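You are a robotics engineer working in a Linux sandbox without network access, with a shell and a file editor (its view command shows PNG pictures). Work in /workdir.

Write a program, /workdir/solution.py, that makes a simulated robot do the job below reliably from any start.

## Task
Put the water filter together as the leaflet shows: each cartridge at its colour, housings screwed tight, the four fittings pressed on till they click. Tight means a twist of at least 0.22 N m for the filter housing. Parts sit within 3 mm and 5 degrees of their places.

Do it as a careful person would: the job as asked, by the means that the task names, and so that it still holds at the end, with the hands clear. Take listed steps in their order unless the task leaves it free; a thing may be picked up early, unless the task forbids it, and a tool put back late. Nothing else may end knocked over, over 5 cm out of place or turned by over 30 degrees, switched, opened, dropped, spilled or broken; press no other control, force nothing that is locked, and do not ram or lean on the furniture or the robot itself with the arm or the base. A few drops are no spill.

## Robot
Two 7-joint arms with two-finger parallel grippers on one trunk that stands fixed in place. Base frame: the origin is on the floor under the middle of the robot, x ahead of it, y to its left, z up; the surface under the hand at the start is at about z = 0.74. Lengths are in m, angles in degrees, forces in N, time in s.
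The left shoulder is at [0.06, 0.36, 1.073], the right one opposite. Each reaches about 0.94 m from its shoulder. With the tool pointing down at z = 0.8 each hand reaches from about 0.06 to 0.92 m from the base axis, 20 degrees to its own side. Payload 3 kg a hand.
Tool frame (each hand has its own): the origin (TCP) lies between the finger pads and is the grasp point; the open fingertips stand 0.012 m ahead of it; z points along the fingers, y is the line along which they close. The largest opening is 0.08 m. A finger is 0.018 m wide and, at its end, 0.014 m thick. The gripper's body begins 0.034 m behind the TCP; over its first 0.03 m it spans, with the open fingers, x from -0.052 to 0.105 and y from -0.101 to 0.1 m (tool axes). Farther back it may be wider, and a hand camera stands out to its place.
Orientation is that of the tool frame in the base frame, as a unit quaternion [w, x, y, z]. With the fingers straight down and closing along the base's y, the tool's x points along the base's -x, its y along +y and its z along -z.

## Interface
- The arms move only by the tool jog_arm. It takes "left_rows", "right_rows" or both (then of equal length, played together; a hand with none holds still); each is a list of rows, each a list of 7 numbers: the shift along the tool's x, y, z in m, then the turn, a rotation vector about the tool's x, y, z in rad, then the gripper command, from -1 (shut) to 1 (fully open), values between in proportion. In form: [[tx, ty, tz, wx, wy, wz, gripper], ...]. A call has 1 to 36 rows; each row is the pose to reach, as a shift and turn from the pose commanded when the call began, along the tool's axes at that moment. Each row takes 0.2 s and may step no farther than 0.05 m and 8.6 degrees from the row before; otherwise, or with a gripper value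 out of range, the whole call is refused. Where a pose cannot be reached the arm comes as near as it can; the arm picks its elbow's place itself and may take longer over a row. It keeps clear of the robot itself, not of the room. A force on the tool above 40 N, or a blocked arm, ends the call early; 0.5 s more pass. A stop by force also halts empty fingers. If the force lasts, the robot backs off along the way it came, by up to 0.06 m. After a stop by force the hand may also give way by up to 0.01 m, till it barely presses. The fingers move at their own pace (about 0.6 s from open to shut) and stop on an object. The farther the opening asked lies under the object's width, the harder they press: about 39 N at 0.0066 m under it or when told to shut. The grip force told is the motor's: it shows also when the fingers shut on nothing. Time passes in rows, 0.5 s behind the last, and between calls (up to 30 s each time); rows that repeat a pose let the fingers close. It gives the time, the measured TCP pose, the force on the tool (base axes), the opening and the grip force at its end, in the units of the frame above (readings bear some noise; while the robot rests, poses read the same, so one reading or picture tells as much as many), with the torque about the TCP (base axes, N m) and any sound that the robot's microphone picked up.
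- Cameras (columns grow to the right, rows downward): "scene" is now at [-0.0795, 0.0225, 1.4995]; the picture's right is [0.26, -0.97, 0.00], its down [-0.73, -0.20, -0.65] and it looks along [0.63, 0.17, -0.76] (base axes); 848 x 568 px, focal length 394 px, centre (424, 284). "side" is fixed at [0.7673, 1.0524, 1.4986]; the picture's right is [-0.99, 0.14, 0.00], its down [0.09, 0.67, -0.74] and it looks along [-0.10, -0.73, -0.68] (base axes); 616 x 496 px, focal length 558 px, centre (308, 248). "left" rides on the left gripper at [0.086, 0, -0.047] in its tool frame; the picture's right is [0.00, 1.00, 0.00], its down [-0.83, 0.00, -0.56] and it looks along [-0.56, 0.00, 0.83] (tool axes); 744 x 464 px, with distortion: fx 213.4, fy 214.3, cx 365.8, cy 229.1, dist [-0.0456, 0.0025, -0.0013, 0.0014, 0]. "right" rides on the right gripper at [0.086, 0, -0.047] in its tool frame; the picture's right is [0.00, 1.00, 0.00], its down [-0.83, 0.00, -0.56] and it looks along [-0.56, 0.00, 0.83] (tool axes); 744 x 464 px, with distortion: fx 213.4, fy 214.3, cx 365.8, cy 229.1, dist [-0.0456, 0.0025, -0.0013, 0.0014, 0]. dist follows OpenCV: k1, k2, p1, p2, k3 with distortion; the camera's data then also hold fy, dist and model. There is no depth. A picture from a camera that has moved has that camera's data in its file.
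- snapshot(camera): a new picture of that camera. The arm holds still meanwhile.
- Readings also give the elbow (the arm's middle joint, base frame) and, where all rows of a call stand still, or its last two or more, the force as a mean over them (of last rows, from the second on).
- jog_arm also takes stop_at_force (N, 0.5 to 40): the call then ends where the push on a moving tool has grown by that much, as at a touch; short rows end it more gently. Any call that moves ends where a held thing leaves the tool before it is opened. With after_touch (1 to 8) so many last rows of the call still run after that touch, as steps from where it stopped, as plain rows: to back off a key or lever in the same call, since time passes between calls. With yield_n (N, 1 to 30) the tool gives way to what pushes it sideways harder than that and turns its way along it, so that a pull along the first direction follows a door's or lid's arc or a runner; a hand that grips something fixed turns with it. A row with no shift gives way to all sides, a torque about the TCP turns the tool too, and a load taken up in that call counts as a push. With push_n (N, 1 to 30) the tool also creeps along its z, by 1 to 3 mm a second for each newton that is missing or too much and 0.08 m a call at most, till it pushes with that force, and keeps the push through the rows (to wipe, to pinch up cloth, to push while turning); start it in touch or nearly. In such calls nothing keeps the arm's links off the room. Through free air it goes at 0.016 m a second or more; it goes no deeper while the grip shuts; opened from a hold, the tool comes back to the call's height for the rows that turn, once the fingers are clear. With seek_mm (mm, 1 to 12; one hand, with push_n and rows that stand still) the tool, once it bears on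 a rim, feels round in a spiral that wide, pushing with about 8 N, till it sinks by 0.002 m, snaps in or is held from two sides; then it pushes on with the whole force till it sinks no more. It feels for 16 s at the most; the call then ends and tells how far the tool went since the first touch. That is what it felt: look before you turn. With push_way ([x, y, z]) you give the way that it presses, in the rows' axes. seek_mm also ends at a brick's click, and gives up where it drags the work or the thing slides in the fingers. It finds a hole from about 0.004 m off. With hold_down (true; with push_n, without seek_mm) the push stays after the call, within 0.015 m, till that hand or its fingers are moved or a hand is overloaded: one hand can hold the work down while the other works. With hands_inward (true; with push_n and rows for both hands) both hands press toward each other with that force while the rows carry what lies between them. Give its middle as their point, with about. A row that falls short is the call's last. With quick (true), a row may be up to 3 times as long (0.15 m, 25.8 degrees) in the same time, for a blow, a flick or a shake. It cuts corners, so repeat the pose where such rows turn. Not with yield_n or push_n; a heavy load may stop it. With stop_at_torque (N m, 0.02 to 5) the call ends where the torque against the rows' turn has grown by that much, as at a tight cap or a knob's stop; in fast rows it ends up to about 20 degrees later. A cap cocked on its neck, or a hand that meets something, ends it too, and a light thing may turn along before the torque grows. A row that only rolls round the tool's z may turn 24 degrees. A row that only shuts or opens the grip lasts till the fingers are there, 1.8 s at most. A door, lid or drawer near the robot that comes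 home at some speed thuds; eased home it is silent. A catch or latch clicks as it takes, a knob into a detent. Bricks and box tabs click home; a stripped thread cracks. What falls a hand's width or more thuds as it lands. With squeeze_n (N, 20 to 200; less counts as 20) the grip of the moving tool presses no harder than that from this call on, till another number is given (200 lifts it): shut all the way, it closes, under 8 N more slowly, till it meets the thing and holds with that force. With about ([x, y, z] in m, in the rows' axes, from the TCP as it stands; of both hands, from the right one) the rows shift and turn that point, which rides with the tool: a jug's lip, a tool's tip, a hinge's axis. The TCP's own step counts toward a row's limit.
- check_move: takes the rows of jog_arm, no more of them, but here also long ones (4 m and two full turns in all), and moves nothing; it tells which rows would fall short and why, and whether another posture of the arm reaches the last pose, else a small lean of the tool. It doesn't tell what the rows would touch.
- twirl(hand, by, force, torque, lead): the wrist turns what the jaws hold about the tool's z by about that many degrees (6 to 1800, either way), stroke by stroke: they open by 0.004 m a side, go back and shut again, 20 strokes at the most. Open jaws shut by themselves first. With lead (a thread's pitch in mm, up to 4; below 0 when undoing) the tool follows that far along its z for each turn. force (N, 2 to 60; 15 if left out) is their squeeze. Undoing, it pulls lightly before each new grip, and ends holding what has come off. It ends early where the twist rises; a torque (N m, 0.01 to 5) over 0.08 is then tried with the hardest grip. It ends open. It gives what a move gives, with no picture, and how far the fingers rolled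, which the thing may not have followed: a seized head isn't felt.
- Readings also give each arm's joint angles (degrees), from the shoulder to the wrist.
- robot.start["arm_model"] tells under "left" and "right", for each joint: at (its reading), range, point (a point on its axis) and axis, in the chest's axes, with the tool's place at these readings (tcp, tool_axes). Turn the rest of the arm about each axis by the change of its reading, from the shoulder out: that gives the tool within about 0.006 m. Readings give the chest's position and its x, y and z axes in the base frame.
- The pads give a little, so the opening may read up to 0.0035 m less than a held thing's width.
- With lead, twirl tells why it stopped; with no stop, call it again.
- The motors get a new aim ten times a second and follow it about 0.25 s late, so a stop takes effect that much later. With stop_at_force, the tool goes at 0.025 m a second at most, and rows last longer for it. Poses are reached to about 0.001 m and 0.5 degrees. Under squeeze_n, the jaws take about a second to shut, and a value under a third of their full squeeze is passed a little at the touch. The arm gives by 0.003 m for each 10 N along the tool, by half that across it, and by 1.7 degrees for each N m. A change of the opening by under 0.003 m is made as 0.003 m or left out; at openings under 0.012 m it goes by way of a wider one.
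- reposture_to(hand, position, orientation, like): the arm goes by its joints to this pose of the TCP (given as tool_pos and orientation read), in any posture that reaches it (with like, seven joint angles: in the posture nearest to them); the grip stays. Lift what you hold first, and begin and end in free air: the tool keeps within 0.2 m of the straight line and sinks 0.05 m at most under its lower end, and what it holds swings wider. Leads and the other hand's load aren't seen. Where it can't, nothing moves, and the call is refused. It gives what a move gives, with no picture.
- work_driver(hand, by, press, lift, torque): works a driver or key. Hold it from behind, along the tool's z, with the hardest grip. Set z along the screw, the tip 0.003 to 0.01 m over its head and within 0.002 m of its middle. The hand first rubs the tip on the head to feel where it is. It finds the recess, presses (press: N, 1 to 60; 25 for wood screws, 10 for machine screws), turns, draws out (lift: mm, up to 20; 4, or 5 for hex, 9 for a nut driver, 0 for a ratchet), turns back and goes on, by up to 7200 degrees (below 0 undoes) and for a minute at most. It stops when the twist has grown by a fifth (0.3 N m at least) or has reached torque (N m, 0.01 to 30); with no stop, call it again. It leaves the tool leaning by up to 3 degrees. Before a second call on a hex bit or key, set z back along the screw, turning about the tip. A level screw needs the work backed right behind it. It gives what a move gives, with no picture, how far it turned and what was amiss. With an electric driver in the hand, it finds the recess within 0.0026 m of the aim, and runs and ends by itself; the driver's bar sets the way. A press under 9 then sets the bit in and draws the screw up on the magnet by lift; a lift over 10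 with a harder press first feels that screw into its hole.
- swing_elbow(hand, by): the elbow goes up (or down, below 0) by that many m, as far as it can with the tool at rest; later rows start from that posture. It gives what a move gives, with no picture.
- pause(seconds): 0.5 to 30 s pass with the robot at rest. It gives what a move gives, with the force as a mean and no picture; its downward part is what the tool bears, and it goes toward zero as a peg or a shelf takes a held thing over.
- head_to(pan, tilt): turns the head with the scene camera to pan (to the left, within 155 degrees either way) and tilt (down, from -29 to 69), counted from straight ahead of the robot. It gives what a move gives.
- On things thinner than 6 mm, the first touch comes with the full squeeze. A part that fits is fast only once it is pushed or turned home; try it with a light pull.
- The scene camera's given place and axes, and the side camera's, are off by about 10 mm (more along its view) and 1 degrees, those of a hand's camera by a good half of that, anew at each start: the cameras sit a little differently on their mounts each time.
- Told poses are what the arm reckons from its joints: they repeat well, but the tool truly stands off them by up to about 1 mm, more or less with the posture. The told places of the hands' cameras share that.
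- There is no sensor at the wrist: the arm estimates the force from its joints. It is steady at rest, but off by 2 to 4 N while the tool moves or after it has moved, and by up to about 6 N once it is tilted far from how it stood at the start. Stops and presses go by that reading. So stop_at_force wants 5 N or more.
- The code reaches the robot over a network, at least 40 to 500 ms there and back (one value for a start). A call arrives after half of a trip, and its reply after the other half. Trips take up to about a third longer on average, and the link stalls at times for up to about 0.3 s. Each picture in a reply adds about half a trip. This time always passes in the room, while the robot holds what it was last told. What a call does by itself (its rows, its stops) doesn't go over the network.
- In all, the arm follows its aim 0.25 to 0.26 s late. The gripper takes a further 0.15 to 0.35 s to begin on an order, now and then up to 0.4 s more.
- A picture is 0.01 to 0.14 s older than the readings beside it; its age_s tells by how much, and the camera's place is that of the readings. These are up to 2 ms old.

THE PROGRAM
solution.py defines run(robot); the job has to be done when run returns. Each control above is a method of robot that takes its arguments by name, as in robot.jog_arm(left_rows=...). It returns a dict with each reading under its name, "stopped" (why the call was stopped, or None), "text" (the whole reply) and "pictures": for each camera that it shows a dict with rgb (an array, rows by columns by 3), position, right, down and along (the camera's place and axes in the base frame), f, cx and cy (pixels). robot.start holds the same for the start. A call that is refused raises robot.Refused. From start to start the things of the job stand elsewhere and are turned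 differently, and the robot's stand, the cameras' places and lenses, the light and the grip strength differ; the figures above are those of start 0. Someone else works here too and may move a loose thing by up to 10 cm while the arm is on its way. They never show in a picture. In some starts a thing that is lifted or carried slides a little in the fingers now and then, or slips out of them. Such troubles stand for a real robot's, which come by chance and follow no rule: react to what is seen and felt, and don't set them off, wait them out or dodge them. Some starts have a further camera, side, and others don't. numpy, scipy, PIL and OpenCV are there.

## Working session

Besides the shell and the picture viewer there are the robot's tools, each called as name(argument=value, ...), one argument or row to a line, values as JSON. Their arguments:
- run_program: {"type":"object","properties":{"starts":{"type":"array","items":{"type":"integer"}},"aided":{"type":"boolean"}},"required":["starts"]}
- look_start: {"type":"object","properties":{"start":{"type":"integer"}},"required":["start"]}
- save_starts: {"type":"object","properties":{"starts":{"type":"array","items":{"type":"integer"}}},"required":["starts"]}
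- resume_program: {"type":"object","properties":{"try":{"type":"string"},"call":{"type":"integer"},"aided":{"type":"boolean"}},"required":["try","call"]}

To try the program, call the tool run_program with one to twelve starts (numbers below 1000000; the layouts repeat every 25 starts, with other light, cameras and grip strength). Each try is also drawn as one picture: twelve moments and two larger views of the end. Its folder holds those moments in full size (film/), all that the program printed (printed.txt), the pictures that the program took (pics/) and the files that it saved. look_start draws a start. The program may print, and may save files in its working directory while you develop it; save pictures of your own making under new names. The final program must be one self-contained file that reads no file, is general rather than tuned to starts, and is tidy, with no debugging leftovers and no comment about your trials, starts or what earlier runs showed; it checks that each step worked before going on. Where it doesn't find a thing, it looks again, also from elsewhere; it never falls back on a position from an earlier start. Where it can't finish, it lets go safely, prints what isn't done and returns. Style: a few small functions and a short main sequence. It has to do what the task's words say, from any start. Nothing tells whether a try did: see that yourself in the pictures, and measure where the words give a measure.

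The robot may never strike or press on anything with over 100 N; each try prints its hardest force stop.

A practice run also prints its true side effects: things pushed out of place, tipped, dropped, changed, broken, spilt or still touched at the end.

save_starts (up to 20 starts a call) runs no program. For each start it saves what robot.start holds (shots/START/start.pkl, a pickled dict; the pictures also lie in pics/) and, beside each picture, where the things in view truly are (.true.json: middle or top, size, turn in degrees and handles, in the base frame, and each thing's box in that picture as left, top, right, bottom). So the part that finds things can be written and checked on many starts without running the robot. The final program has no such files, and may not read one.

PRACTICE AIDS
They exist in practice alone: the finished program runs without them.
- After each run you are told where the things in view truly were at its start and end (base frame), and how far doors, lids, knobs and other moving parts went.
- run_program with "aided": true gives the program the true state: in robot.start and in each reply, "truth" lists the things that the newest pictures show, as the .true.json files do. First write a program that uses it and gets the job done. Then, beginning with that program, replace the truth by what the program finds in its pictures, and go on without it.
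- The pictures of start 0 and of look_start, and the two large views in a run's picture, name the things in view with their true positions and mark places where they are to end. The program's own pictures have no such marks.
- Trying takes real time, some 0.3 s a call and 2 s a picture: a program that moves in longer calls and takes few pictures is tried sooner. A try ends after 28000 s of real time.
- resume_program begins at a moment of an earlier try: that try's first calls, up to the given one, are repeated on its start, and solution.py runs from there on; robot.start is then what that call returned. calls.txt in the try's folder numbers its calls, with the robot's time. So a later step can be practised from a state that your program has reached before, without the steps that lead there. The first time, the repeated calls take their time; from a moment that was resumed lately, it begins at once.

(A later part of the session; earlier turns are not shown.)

```bash
cd /workdir; ls; ls dev tmp runs; cat dev/lib0.py; cat dev/e5.py
```

```text
dev
pics
runs
shots
solution.py
start0
tmp
dev:
e1.py
e2.py
e3.py
e4.py
e5.py
kin.py
lib0.py
vis0.py

runs:
003_start3
004_start3
005_start3
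006_start3
007_start3
008_start3
009_start3

tmp:
a.png
b.png
ba.py
ba3.npy
m0.png
m1.png
m2.png
meas.py
mont.py
ring.py
tr.py
truths.py
truths.txt
import numpy as np, cv2, pickle, time
from scipy.spatial.transform import Rotation as Rot
np.set_printoptions(precision=4,suppress=True,linewidth=160)
U=np.array([1,1,0])/2**.5; V=np.array([-1,1,0])/2**.5; Z=np.array([0,0,1.])
def uvz(u,v,z): return u*U+v*V+z*Z
def rot(v): return Rot.from_rotvec(v).as_matrix()
def down(az,tilt=0,taz=None):
    R=rot(Z*np.radians(az))@np.diag([-1.,1,-1])
    a=np.radians(az if taz is None else taz)
    return rot(np.array([np.sin(a),-np.cos(a),0])*np.radians(tilt))@R
CAM=np.array([.0858,0,-.0478])
def split(R,arm_az):
    z=R[:,2]; ax=np.cross(-Z,z); n=np.linalg.norm(ax)
    lean=ax/max(n,1e-9)*np.arctan2(n,-z[2]); x=rot(-lean)@R[:,0]
    az=np.degrees(np.arctan2(-x[1],-x[0]))
    return (az-arm_az+225)%360-225+arm_az,lean
ST={}
class Arm:
    def __init__(s,robot,hand):
        s.r=robot; s.h=hand
        ST.setdefault('last',robot.start)
        s.g=min(1,s.last[hand+'_gripper_width']/.04-1)
        if s.last[hand+'_finger_force']>3: s.g=-1
        s.sh=np.array([.06,.36 if hand=='left' else -.36,1.073])
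    @property
    def last(s): return ST['last']
    @property
    def p(s): return np.array(s.last[s.h+'_tool_pos'])
    @property
    def R(s):
        w,x,y,z=s.last[s.h+'_orientation']; return Rot.from_quat([x,y,z,w]).as_matrix()
    def rep(s,tag=''):
        l=s.last;h=s.h
        print(tag,'t',l['clock'],s.p,'F',l[h+'_ft_force'],'T',l[h+'_ft_torque'],'w',l[h+'_gripper_width'],l[h+'_finger_force'],'q',np.round(l[h+'_joint angles']).astype(int),l['stopped'],s.extra())
    def extra(s):
        return [x for x in s.last['text'].split('\n') if not x.startswith(('left','right','chest','head','clock'))]
    def call(s,name,**k):
        ST['last']=getattr(s.r,name)(**k); return s.last
    def jog(s,rows,**k):
        return s.call('jog_arm',**{s.h+'_rows':[list(map(float,r)) for r in rows]},**k)
    def azi(s,p): return np.degrees(np.arctan2(*(p-s.sh)[1::-1]))
    def go(s,p,R=None,g=None,step=.04,ang=8,hold=1,tag='go',**k):
        if g is not None: s.g=g
        R=s.R if R is None else R
        while True:
            p0,R0=s.p,s.R
            a0,l0=split(R0,s.azi(p0)); a1,l1=split(R,s.azi(p))
            n=max(1,int(np.ceil(max(np.linalg.norm(p-p0)/step,(abs(a1-a0)+np.degrees(np.linalg.norm(l1-l0)))/ang))))
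            m=min(n,36-hold,int(170/ang))
            rows=[]
            for i in range(1,m+1):
                t=i/n; Ri=rot(l0+(l1-l0)*t)@down(a0+(a1-a0)*t)
                rows.append([*(R0.T@(p-p0)*t),*Rot.from_matrix(R0.T@Ri).as_rotvec(),s.g])
            s.jog(rows+[rows[-1]]*hold,**k)
            if m==n or s.last['stopped']: break
        e=np.linalg.norm(s.p-p)
        s.rep(tag+' err %.4f %.2f'%(e,np.degrees(Rot.from_matrix(s.R.T@R).magnitude())))
        return s.last
    def snap(s,name,cam=None):
        cam=cam or s.h
        r=s.r.snapshot(camera=cam)
        d=dict(r['pictures'][cam]); d['tool']=(s.p,s.R); d['truth']=r.get('truth'); d['w']=s.last[s.h+'_gripper_width']
        pickle.dump(d,open(name+'.pkl','wb')); cv2.imwrite(name+'.png',d['rgb'][...,::-1]); return d
    def look(s,name,c,R,**k):
        s.go(c-R@CAM,R,**k); return s.snap(name)
def things(d,name): return [t for t in d['truth'] if name in t['name']]
BO=np.array([.65848,.29446,0]); BY=.7543; BA=np.array([np.cos(BY),np.sin(BY),0]); BB=np.cross(Z,BA)
def bp(a,b,z): return BO+a*BA+b*BB+z*Z
def op(w): return w/.04-1
def fine(L,p,R,**k):
    L.go(p,R,hold=2,**k); L.go(p,R,hold=1,tag='  fine')
def tr(d,name):
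    for t in things(d,name): print('   TRUTH',t['name'],t['centre'],t['size'],t['yaw'],t['tilt'],t['foot_top_z'])
def run(robot):
    L=Arm(robot,'left'); Rr=Arm(robot,'right')
    Rr.go(np.array([.35,-.40,1.10]),down(0))
    seals=[(.642,.465),(.592,.402),(.543,.340)]
    for i,(s,w,dx) in enumerate(zip(seals,(.0555,.056,.0555),(-.001,-.001,-.002))):
        R=down(-45)
        L.go(np.array([*s,.83]),R,g=op(.067))
        fine(L,np.array([*s,.7675]),R,step=.02)
        L.go(L.p,R,g=op(w),hold=5,tag='close')
        L.go(L.p+Z*.06,R,step=.02)
        fine(L,bp(.088*(1-i),dx,.806),R,step=.03); L.snap(f's{i}d')
        L.go(bp(.088*(1-i),dx,.787),R,step=.004,stop_at_force=6); L.snap(f's{i}e')
        L.go(L.p,R,g=op(.066),hold=3,tag='open')
        L.go(L.p+Z*.05,R); tr(L.snap(f's{i}f'),'seal')
    R=down(0,5)
    c=np.array([.826,.506,.820])
    L.go(c+Z*.08,R,g=1); fine(L,c,R,step=.02); L.snap('c0')
    L.go(c,R,g=-1,hold=5,squeeze_n=20,tag='close'); L.go(c+Z*.07,R); tr(L.snap('c1'),'sedi')
    R=down(-45,5)
    fine(L,bp(.088,0,.876),R); tr(L.snap('c2'),'sedi')
    L.go(bp(.088,0,.850),R,step=.004,stop_at_force=6); tr(L.snap('c3'),'sedi')
    L.jog([[0,0,0,0,0,0,-1]]*5,push_n=10,seek_mm=4); L.rep('seek'); tr(L.snap('c4'),'sedi')
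    L.go(L.p,R,g=1,hold=3); L.go(L.p+Z*.06,R); tr(L.snap('c5'),'sedi')
```

```bash
cd /workdir; cat dev/kin.py; cat dev/vis0.py; cat tmp/ring.py; cat tmp/mont.py; cat runs/009_start3/printed.txt | cut -c1-260 | head -120
```

```text
import numpy as np, pickle
from scipy.spatial.transform import Rotation as Rot
from scipy.optimize import least_squares
class Kin:
    def __init__(s,start,hand):
        m=start['arm_model'][hand]
        s.at=np.radians(m['at']); s.rng=np.radians(m['range'])
        c=np.array(start['chest position'])
        s.pt=np.array(m['point'])+c; s.ax=np.array(m['axis']); s.ax/=np.linalg.norm(s.ax,axis=1)[:,None]
        s.tcp=np.array(m['tcp'])+c; s.R0=Rot.from_matrix(np.array(m['tool_axes']).T).as_matrix()
    def fk(s,q,full=False):
        R=np.eye(3); t=np.zeros(3); P=[];A=[]
        for i in range(7):
            P.append(R@s.pt[i]+t); A.append(R@s.ax[i])
            Ri=Rot.from_rotvec(s.ax[i]*(q[i]-s.at[i])).as_matrix()
            t=t+R@(s.pt[i]-Ri@s.pt[i]); R=R@Ri
        if full: return R@s.tcp+t,R@s.R0,np.array(P),np.array(A)
        return R@s.tcp+t,R@s.R0
    def ik(s,p,R,q0,w=1e-3):
        def f(q):
            a,b=s.fk(q)
            return np.r_[a-p,0.2*Rot.from_matrix(b@R.T).as_rotvec(),w*(q-q0)]
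        r=least_squares(f,np.clip(q0,s.rng[:,0]+.01,s.rng[:,1]-.01),bounds=(s.rng[:,0],s.rng[:,1]))
        return r.x,np.linalg.norm(r.fun[:6])
import numpy as np, cv2, pickle
from scipy.spatial.transform import Rotation as Rot
from scipy.optimize import least_squares
np.set_printoptions(precision=4,suppress=True,linewidth=160)
Z=np.array([0,0,1.])
def rot(v): return cv2.Rodrigues(np.asarray(v,float))[0]
class View:
    def __init__(s,d):
        if isinstance(d,str): d=pickle.load(open(d,'rb'))
        s.d=d; s.rgb=d['rgb'].astype(np.float32)
        s.R0=Rot.from_matrix(np.c_[d['right'],d['down'],d['along']]).as_matrix(); s.t0=np.array(d['position'])
        s.f=np.array([d['f'],d.get('fy',d['f'])]); s.c=np.array([d['cx'],d['cy']]); s.dist=np.array(d.get('dist',np.zeros(5)),float)
    def pose(s,m): return s.R0@rot(m[3:6]), s.t0+s.R0@m[:3]
    def proj(s,P,m):
        R,t=s.pose(m); q=(P-t)@R; z=np.maximum(q[...,2],1e-3); x,y=q[...,0]/z,q[...,1]/z
        k1,k2,p1,p2,k3=s.dist; r=np.minimum(x*x+y*y,9); g=1+r*(k1+r*(k2+r*k3))
        return np.stack([x*g+2*p1*x*y+p2*(r+2*x*x),y*g+p1*(r+2*y*y)+2*p2*x*y],-1)*s.f+s.c
    def ray(s,uv,m):
        K=np.array([[s.f[0],0,s.c[0]],[0,s.f[1],s.c[1]],[0,0,1]])
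        n=cv2.undistortPointsIter(np.array(uv,float).reshape(-1,1,2),K,s.dist,None,None,(3,50,1e-9))[:,0]
        R,t=s.pose(m); return t,np.c_[n,np.ones(len(n))]@R.T
    def at(s,uv,z,m):
        t,r=s.ray(uv,m); return t+r*((z-t[2])/r[:,2:])
    def sample(s,uv):
        uv=uv.astype(np.float32); return cv2.remap(s.rgb,uv[...,0],uv[...,1],cv2.INTER_CUBIC,borderValue=(np.nan,)*3)
    def edges(s,p,n,w,c):
        o=np.arange(-w-1,w+1.01,.25)
        I=s.sample(p[:,None]+n[:,None]*o[None,:,None]); g=(I[:,4:]-I[:,:-4]); o=o[2:-2]
        g=np.where(np.abs(c).sum(1)[:,None]>0,(g*c[:,None]).sum(-1),np.linalg.norm(g,axis=-1)); g=np.nan_to_num(g)
        from scipy.ndimage import gaussian_filter1d
        g=gaussian_filter1d(g,2,axis=1)
        k=np.clip(g.argmax(1),1,len(o)-2); i=np.arange(len(p)); a,b,e=g[i,k-1],g[i,k],g[i,k+1]
        off=o[k]+.25*.5*(a-e)/np.minimum(a-2*b+e,-1e-6)
        return p+n*off[:,None],(b>6)&(b>=a)&(b>=e)
def circle(c,r,n=24,a0=0,a1=2*np.pi):
    a=a0+(a1-a0)*(np.arange(n)+.5)/n; d=np.c_[np.cos(a),np.sin(a),0*a]
    return np.asarray(c)+r*d,np.c_[-d[:,1],d[:,0],0*a],-d
def line(a,b,inw,n=6,m=.15):
    a,b=np.array(a,float),np.array(b,float); t=np.linspace(m,1-m,n)[:,None]
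    return a+(b-a)*t,np.tile((b-a)/np.linalg.norm(b-a),(n,1)),np.tile(np.array(inw,float),(n,1))
def fit(views,model,x0,sig,widths=(10,6,3,2,2),mask=None):
    """model(x,view)-> m, list of (P,T,In,colour)"""
    x=np.array(x0,float); x0=x.copy(); sig=np.array(sig,float)
    for w in widths:
        obs=[]
        for v in views:
            m,cs=model(x,v); P,T,In=[np.vstack([c[k] for c in cs]) for k in range(3)]
            C=np.vstack([np.tile(c[3],(len(c[0]),1)) for c in cs]).astype(float)
            p=v.proj(P,m); t=v.proj(P+T*1e-4,m)-p; n=np.c_[-t[:,1],t[:,0]]; n/=np.linalg.norm(n,axis=1)[:,None]+1e-12
            n*=np.sign(((v.proj(P+In*1e-4,m)-p)*n).sum(1))[:,None]
            e,ok=v.edges(p,n,w,C); ok&=((p[:,1]<300)|(abs(p[:,0]-355)<50))&(p[:,0]>8)&(p[:,0]<736)&(p[:,1]>8)
            obs.append((e,n,ok))
        def res(y):
            x=x0+y*sig; r=[]
            for v,(e,n,ok) in zip(views,obs):
                m,cs=model(x,v); r.append(((v.proj(np.vstack([c[0] for c in cs]),m)-e)*n).sum(1)[ok])
            return np.concatenate(r+[y*.05])
        s=least_squares(res,(x-x0)/np.where(sig>0,sig,1),loss='cauchy',f_scale=max(.3,w/5),max_nfev=15); x=x0+s.x*sig
    return x,s.fun[:-len(x)],obs
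def draw(v,model,x,obs=None,k=3):
    im=cv2.resize(v.d['rgb'][...,::-1],None,fx=k,fy=k,interpolation=cv2.INTER_CUBIC)
    m,cs=model(x,v)
    for c in cs:
        for p in v.proj(c[0],m): cv2.circle(im,tuple(np.round((p+.5)*k-.5).astype(int).clip(-9999,9999).tolist()),1,(255,0,255),-1)
    return im
import sys; sys.path.insert(0,'dev'); sys.path.insert(0,'tmp')
from vis0 import *
from meas import *
CAM=np.array([.0858,0,-.0478]); RC=np.array([[0,1,0],[-.8265,0,-.563],[-.563,0,.8265]]).T
def tool(v):
    R=v.R0@RC.T; return v.t0-R@CAM,R
def model(x,v):
    p,R=tool(v); a=np.linspace(0,2*np.pi,48,endpoint=False); Q=R@rot([x[3],x[4],0])
    C=p+R@x[:3]+np.c_[x[5]*np.cos(a),x[6]*np.sin(a),0*a]@Q.T; T=np.c_[-np.sin(a),np.cos(a),0*a]@Q.T
    n=np.cross(T,C-v.pose(M)[1]); n/=np.linalg.norm(n,axis=1)[:,None]
    return M,[(C+n*x[7],T,-n,(1,-1.2,-.2)),(C-n*x[7],T,n,(1,-1.2,-.2))]
if __name__=='__main__':
  for n in 's0a s0b s0c s0d s1a s1b s2a s2b'.split():
    v=View(f'runs/008_start3/{n}.pkl'); p,R=tool(v)
    x,res,_=fit([v],model,[0,0,p[2]-.7585 if n[2] in 'ab' else .0104,0,0,.026,.026,.00225],[.003,.003,1e-5,.1,.1,.002,.002,.0005],(6,4,3,2,2))
    print(n,p,x*1000,np.median(abs(res)),len(res))
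  ims=[]
  for n,w in(('fing1',.04),('fing0',.02),('fing-1',0)):
    v=View(f'runs/007_start3/{n}.pkl'); p,R=tool(v); print(v.d['w'])
    ims.append(rect(v,p+R[:,0]*.009,R[:,1],-R[:,2],(w-.02,w+.02),(-.017,.015),14000))
  v=View(f'runs/007_start3/fing1.pkl'); p,R=tool(v)
  ims2=[rect(v,p+R[:,1]*.04*s,R[:,0],-R[:,2],(-.02,.02),(-.017,.015),14000) for s in(1,-1)]
  ims2.append(rect(v,p+R[:,0]*.009,R[:,1],-R[:,2],(-.06,-.02),(-.017,.015),14000))
  cv2.imwrite('tmp/a.png',vcat([hcat(ims),hcat(ims2)]))
import sys,cv2,numpy as np
# usage: mont.py dir cols scale y0,y1,x0,x1 names...
d,cols,k,crop=sys.argv[1],int(sys.argv[2]),float(sys.argv[3]),list(map(int,sys.argv[4].split(',')))
ims=[]
for n in sys.argv[5:]:
    i=cv2.imread(f'{d}/{n}.png')
    if i is None: print('missing',n); continue
    if i.shape[0]==464: i=i[::-1,::-1]
    i=cv2.resize(i[crop[0]:crop[1],crop[2]:crop[3]],None,fx=k,fy=k,interpolation=cv2.INTER_CUBIC if k>1 else cv2.INTER_AREA).copy()
    cv2.putText(i,n,(4,16),0,.6,(0,255,255),2); ims.append(i)
h=max(i.shape[0] for i in ims);w=max(i.shape[1] for i in ims)
ims=[np.pad(i,((0,h-i.shape[0]),(0,w-i.shape[1]),(0,0))) for i in ims]
while len(ims)%cols: ims.append(ims[0]*0)
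cv2.imwrite('/workdir/tmp/a.png',np.vstack([np.hstack(ims[i:i+cols]) for i in range(0,len(ims),cols)]))
go err 0.0005 0.11 t 3.4 [ 0.3497 -0.3996  1.0998] F [0.4, 0.0, 0.3] T [-0.04, 0.01, 0.05] w 0.08 0.1 q [ 12 -52 -17 156 -14  75   5] None []
go err 0.0007 0.16 t 6.1 [0.6417 0.4656 0.8297] F [0.9, 0.2, 1.4] T [0.0, 0.01, -0.06] w 0.0671 0.0 q [ -9  28  -2 118   2  33 -57] None []
go err 0.0003 0.27 t 8.0 [0.6418 0.465  0.7677] F [0.2, 2.1, 0.8] T [-0.28, -0.05, -0.12] w 0.0671 0.1 q [ -9  36  -2 116   1  27 -56] None []
  fine err 0.0005 0.18 t 9.0 [0.6417 0.4653 0.7678] F [1.6, 1.2, 1.3] T [-0.1, 0.18, -0.02] w 0.0671 0.1 q [ -9  36  -1 116   2  27 -57] None []
close err 0.0005 0.18 t 11.3 [0.6418 0.4648 0.7679] F [1.0, 1.3, 0.6] T [-0.1, 0.1, -0.08] w 0.056 0.0 q [ -9  36  -2 116   1  27 -56] None []
go err 0.0007 0.27 t 12.9 [0.6423 0.4653 0.8277] F [1.4, 1.3, -0.2] T [-0.11, 0.1, -0.08] w 0.056 0.0 q [ -9  29  -1 118   2  33 -56] None []
go err 0.0010 0.51 t 14.9 [0.7226 0.3535 0.8055] F [0.3, 0.3, 1.4] T [-0.04, -0.08, -0.07] w 0.056 0.0 q [  1  41   0 100   0  39 -44] None []
  fine err 0.0007 0.24 t 16.0 [0.7237 0.3536 0.8064] F [1.0, 0.5, 0.3] T [-0.04, -0.04, -0.05] w 0.056 0.2 q [  0  41   0 100   0  39 -44] None []
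go err 0.0003 0.24 t 18.0 [0.7234 0.3543 0.787 ] F [1.3, 0.2, 2.1] T [-0.07, -0.07, -0.02] w 0.056 0.0 q [  0  43   0  99   0  38 -44] None []
open err 0.0000 0.37 t 19.6 [0.7234 0.3543 0.787 ] F [1.5, 1.3, 2.0] T [-0.13, 0.06, -0.14] w 0.0661 0.1 q [  1  43   0 100   0  37 -44] None []
go err 0.0007 0.34 t 20.8 [0.723  0.3549 0.837 ] F [0.5, 2.0, 0.6] T [-0.19, -0.01, -0.04] w 0.0661 0.0 q [  0  37   0 101   0  42 -44] None []
   TRUTH housing seal [0.642, 0.466, 0.758] [0.057, 0.057, 0.004] -126.0 0 [0.756, 0.76]
   TRUTH housing seal [0.592, 0.403, 0.758] [0.057, 0.057, 0.004] -129.0 0 [0.756, 0.761]
   TRUTH housing seal [0.542, 0.34, 0.758] [0.057, 0.057, 0.004] -129.0 0 [0.756, 0.761]
   TRUTH seal board [0.592, 0.403, 0.749] [0.23, 0.07, 0.018] -128.0 0 [0.74, 0.758]
go err 0.0003 0.42 t 22.6 [0.5922 0.4022 0.8299] F [0.9, 1.5, 2.0] T [-0.16, -0.11, -0.06] w 0.0661 0.1 q [ -4  22   0 130   0  28 -50] None []
go err 0.0009 0.24 t 24.4 [0.5927 0.4017 0.767 ] F [1.0, 1.8, 0.8] T [-0.32, -0.06, -0.03] w 0.0661 0.0 q [ -5  31   0 129   0  21 -50] None []
  fine err 0.0010 0.24 t 25.5 [0.5914 0.4025 0.7682] F [1.6, 2.6, 0.8] T [-0.22, 0.04, -0.18] w 0.0661 0.0 q [ -5  30   0 129   0  21 -50] None []
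close err 0.0001 0.37 t 27.3 [0.5915 0.4025 0.7682] F [0.5, 2.1, 0.3] T [-0.1, -0.03, -0.13] w 0.0562 0.5 q [ -5  30   0 128   0  21 -50] None []
go err 0.0009 0.48 t 29.0 [0.5918 0.4021 0.8275] F [1.4, 1.5, 1.0] T [-0.17, 0.11, -0.11] w 0.0562 0.5 q [ -4  22   0 130   0  28 -49] None []
go err 0.0006 0.36 t 31.0 [0.6588 0.2934 0.8063] F [0.6, 2.1, 0.6] T [-0.29, -0.13, -0.05] w 0.0562 0.4 q [  6  33   0 115   0  32 -38] None []
  fine err 0.0005 0.31 t 32.0 [0.6588 0.2934 0.8062] F [0.6, 1.5, 0.4] T [-0.15, -0.1, -0.1] w 0.0562 0.7 q [  6  33   0 115   0  32 -39] None []
go err 0.0003 0.29 t 34.0 [0.6594 0.2939 0.787 ] F [1.8, 1.1, 3.3] T [-0.17, 0.07, -0.04] w 0.0562 0.8 q [  6  35   0 114  -1  30 -38] None []
open err 0.0001 0.29 t 35.6 [0.6594 0.2939 0.7869] F [1.8, 1.4, 2.6] T [-0.16, 0.1, -0.03] w 0.0663 0.0 q [  6  35   0 114  -1  30 -38] None []
go err 0.0001 0.50 t 36.8 [0.6595 0.2938 0.8369] F [1.7, 1.2, 2.4] T [-0.17, 0.14, -0.08] w 0.0663 0.1 q [  6  29   0 116  -1  35 -38] None []
   TRUTH housing seal [0.642, 0.466, 0.758] [0.057, 0.057, 0.004] -126.0 0 [0.756, 0.76]
   TRUTH housing seal [0.66, 0.294, 0.788] [0.057, 0.057, 0.004] -129.0 4 [0.784, 0.793]
   TRUTH housing seal [0.542, 0.34, 0.758] [0.057, 0.057, 0.004] -129.0 0 [0.756, 0.761]
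   TRUTH seal board [0.592, 0.403, 0.749] [0.23, 0.07, 0.018] -128.0 0 [0.74, 0.758]
go err 0.0012 0.49 t 38.6 [0.5432 0.3412 0.83  ] F [1.2, 0.4, 1.4] T [0.12, 0.12, -0.16] w 0.0663 0.2 q [  2  16   1 140   1  24 -44] None []
go err 0.0008 0.29 t 40.5 [0.5424 0.3395 0.7675] F [1.3, 1.9, 1.2] T [-0.18, 0.05, 0.04] w 0.0663 0.1 q [  3  26   0 139   0  16 -42] None []
  fine err 0.0005 0.50 t 41.5 [0.5434 0.3403 0.7675] F [2.2, 1.5, 0.4] T [-0.22, 0.03, -0.05] w 0.0663 0.1 q [  2  26   1 138   0  15 -43] None []
close err 0.0003 0.43 t 43.3 [0.5435 0.34   0.7675] F [0.3, 2.6, -0.1] T [-0.2, -0.19, -0.22] w 0.0555 1.1 q [  2  26   0 138   0  16 -42] None []
go err 0.0004 0.32 t 44.7 [0.5431 0.34   0.8277] F [-0.3, 0.5, 1.3] T [-0.03, -0.19, -0.09] w 0.0555 1.0 q [  2  16   0 140  -1  23 -42] None []
go err 0.0006 0.36 t 46.8 [0.5955 0.2324 0.8055] F [0.5, 0.7, 2.2] T [-0.08, 0.05, -0.01] w 0.0553 0.2 q [ 11  27   2 126  -2  27 -30] None []
  fine err 0.0006 0.46 t 47.8 [0.5956 0.2328 0.8066] F [0.2, -0.2, 1.9] T [-0.07, -0.11, -0.05] w 0.0553 0.0 q [ 11  26   2 127  -2  26 -31] None []
go err 0.0007 0.58 t 49.8 [0.5952 0.2326 0.7866] F [0.2, 1.2, 0.8] T [-0.12, -0.02, -0.06] w 0.0553 0.0 q [ 11  30   2 126  -2  26 -30] None []
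open err 0.0003 0.37 t 51.4 [0.5953 0.2329 0.7867] F [0.2, 1.0, 1.5] T [-0.12, 0.05, -0.14] w 0.0663 0.1 q [ 11  29   2 126  -2  24 -30] None []
go err 0.0009 0.37 t 52.6 [0.5958 0.2322 0.8369] F [0.2, 2.0, 1.4] T [-0.21, -0.04, -0.17] w 0.0663 0.1 q [ 11  22   2 127  -2  30 -30] None []
   TRUTH housing seal [0.643, 0.467, 0.758] [0.057, 0.057, 0.004] -126.0 0 [0.756, 0.76]
   TRUTH housing seal [0.66, 0.294, 0.788] [0.057, 0.057, 0.004] -129.0 4 [0.784, 0.793]
   TRUTH housing seal [0.556, 0.32, 0.756] [0.057, 0.057, 0.004] -123.0 16 [0.743, 0.768]
   TRUTH seal board [0.594, 0.404, 0.749] [0.23, 0.07, 0.018] -128.0 0 [0.74, 0.758]
go err 0.0014 0.26 t 55.8 [0.827  0.5051 0.9004] F [0.7, 0.0, 0.9] T [-0.13, -0.12, -0.25] w 0.08 0.0 q [ -5  51  -9  67  10  57 -16] None []
go err 0.0004 0.26 t 57.8 [0.8256 0.5061 0.8201] F [2.2, 0.7, 2.1] T [-0.09, 0.23, -0.1] w 0.08 0.1 q [ -5  58  -8  67  10  50 -16] None []
  fine err 0.0004 0.37 t 58.8 [0.8263 0.5062 0.82  ] F [2.1, 2.3, 2.4] T [-0.35, 0.22, -0.1] w 0.08 0.1 q [ -5  58  -8  67  10  51 -15] None []
close err 0.0002 0.49 t 60.8 [0.8262 0.5061 0.8201] F [0.9, 2.5, 2.8] T [-0.28, 0.01, -0.07] w 0.0416 0.0 q [ -6  59  -8  66  10  51 -16] None []
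go err 0.0009 0.23 t 62.0 [0.8259 0.5052 0.8905] F [1.0, 0.7, -0.2] T [0.02, -0.04, -0.07] w 0.0376 20.2 q [ -5  52  -9  68   9  56 -15] None []
   TRUTH sediment cartridge [0.825, 0.506, 0.855] [0.038, 0.038, 0.09] -142.0 0 [0.81, 0.9]
go err 0.0008 0.34 t 64.6 [0.7226 0.3555 0.8757] F [2.0, 1.3, 1.9] T [-0.1, 0.12, -0.14] w 0.0376 20.3 q [ -2  32   2 104   3  40 -48] None []
  fine err 0.0008 0.30 t 65.7 [0.722  0.3543 0.8756] F [1.7, 2.9, 1.5] T [-0.22, 0.08, -0.11] w 0.0376 20.4 q [ -2  32   2 105   4  40 -48] None []
   TRUTH sediment cartridge [0.722, 0.356, 0.84] [0.038, 0.038, 0.09] 173.0 0 [0.795, 0.885]
go err 0.0162 0.30 t 67.5 [0.7232 0.3543 0.8662] F [3.0, 0.9, 1.4] T [-0.16, 0.15, -0.18] w 0.0376 19.7 q [ -2  33   3 104   4  39 -48] stopped in row 5 (left hand): the force on the tool changed by as much as was asked; the commanded pose now lies on the row'
   TRUTH sediment cartridge [0.723, 0.356, 0.831] [0.038, 0.038, 0.09] 173.0 0 [0.786, 0.876]
seek t 84.8 [0.729  0.3528 0.8499] F [1.2, 4.6, 6.5] T [-0.06, 0.25, -0.14] w 0.037 17.0 q [ -3  36   3 103   3  38 -48] None ['the left tool went since the first touch: [0.0057, -0.0014, -0.0161]']
   TRUTH sediment cartridge [0.727, 0.355, 0.82] [0.038, 0.038, 0.09] 169.0 2 [0.774, 0.865]
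go err 0.0035 0.21 t 86.9 [0.7278 0.351  0.8472] F [1.8, -0.1, 1.7] T [-0.09, 0.13, -0.17] w 0.0796 0.0 q [ -2  36   3 103   3  38 -48] None []
go err 0.0003 0.31 t 88.1 [0.7281 0.3511 0.9073] F [1.7, 1.7, 2.4] T [-0.16, 0.1, -0.11] w 0.0796 0.1 q [ -3  30   3 102   3  44 -47] None []
   TRUTH sediment cartridge [0.727, 0.355, 0.82] [0.038, 0.038, 0.09] 169.0 2 [0.774, 0.865]
```

View /workdir/start0/pics/000_scene.png

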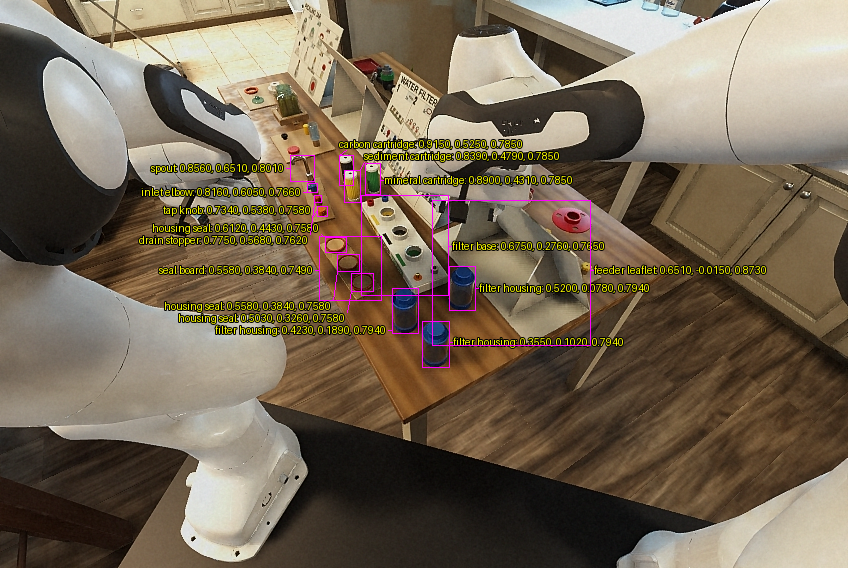

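```bash
cd /workdir; python tmp/mont.py runs/009_start3 3 1.8 60,330,230,530 s0d s0e s0f s1d s1e s1f s2d s2e s2f
```

```text
(no output)
```

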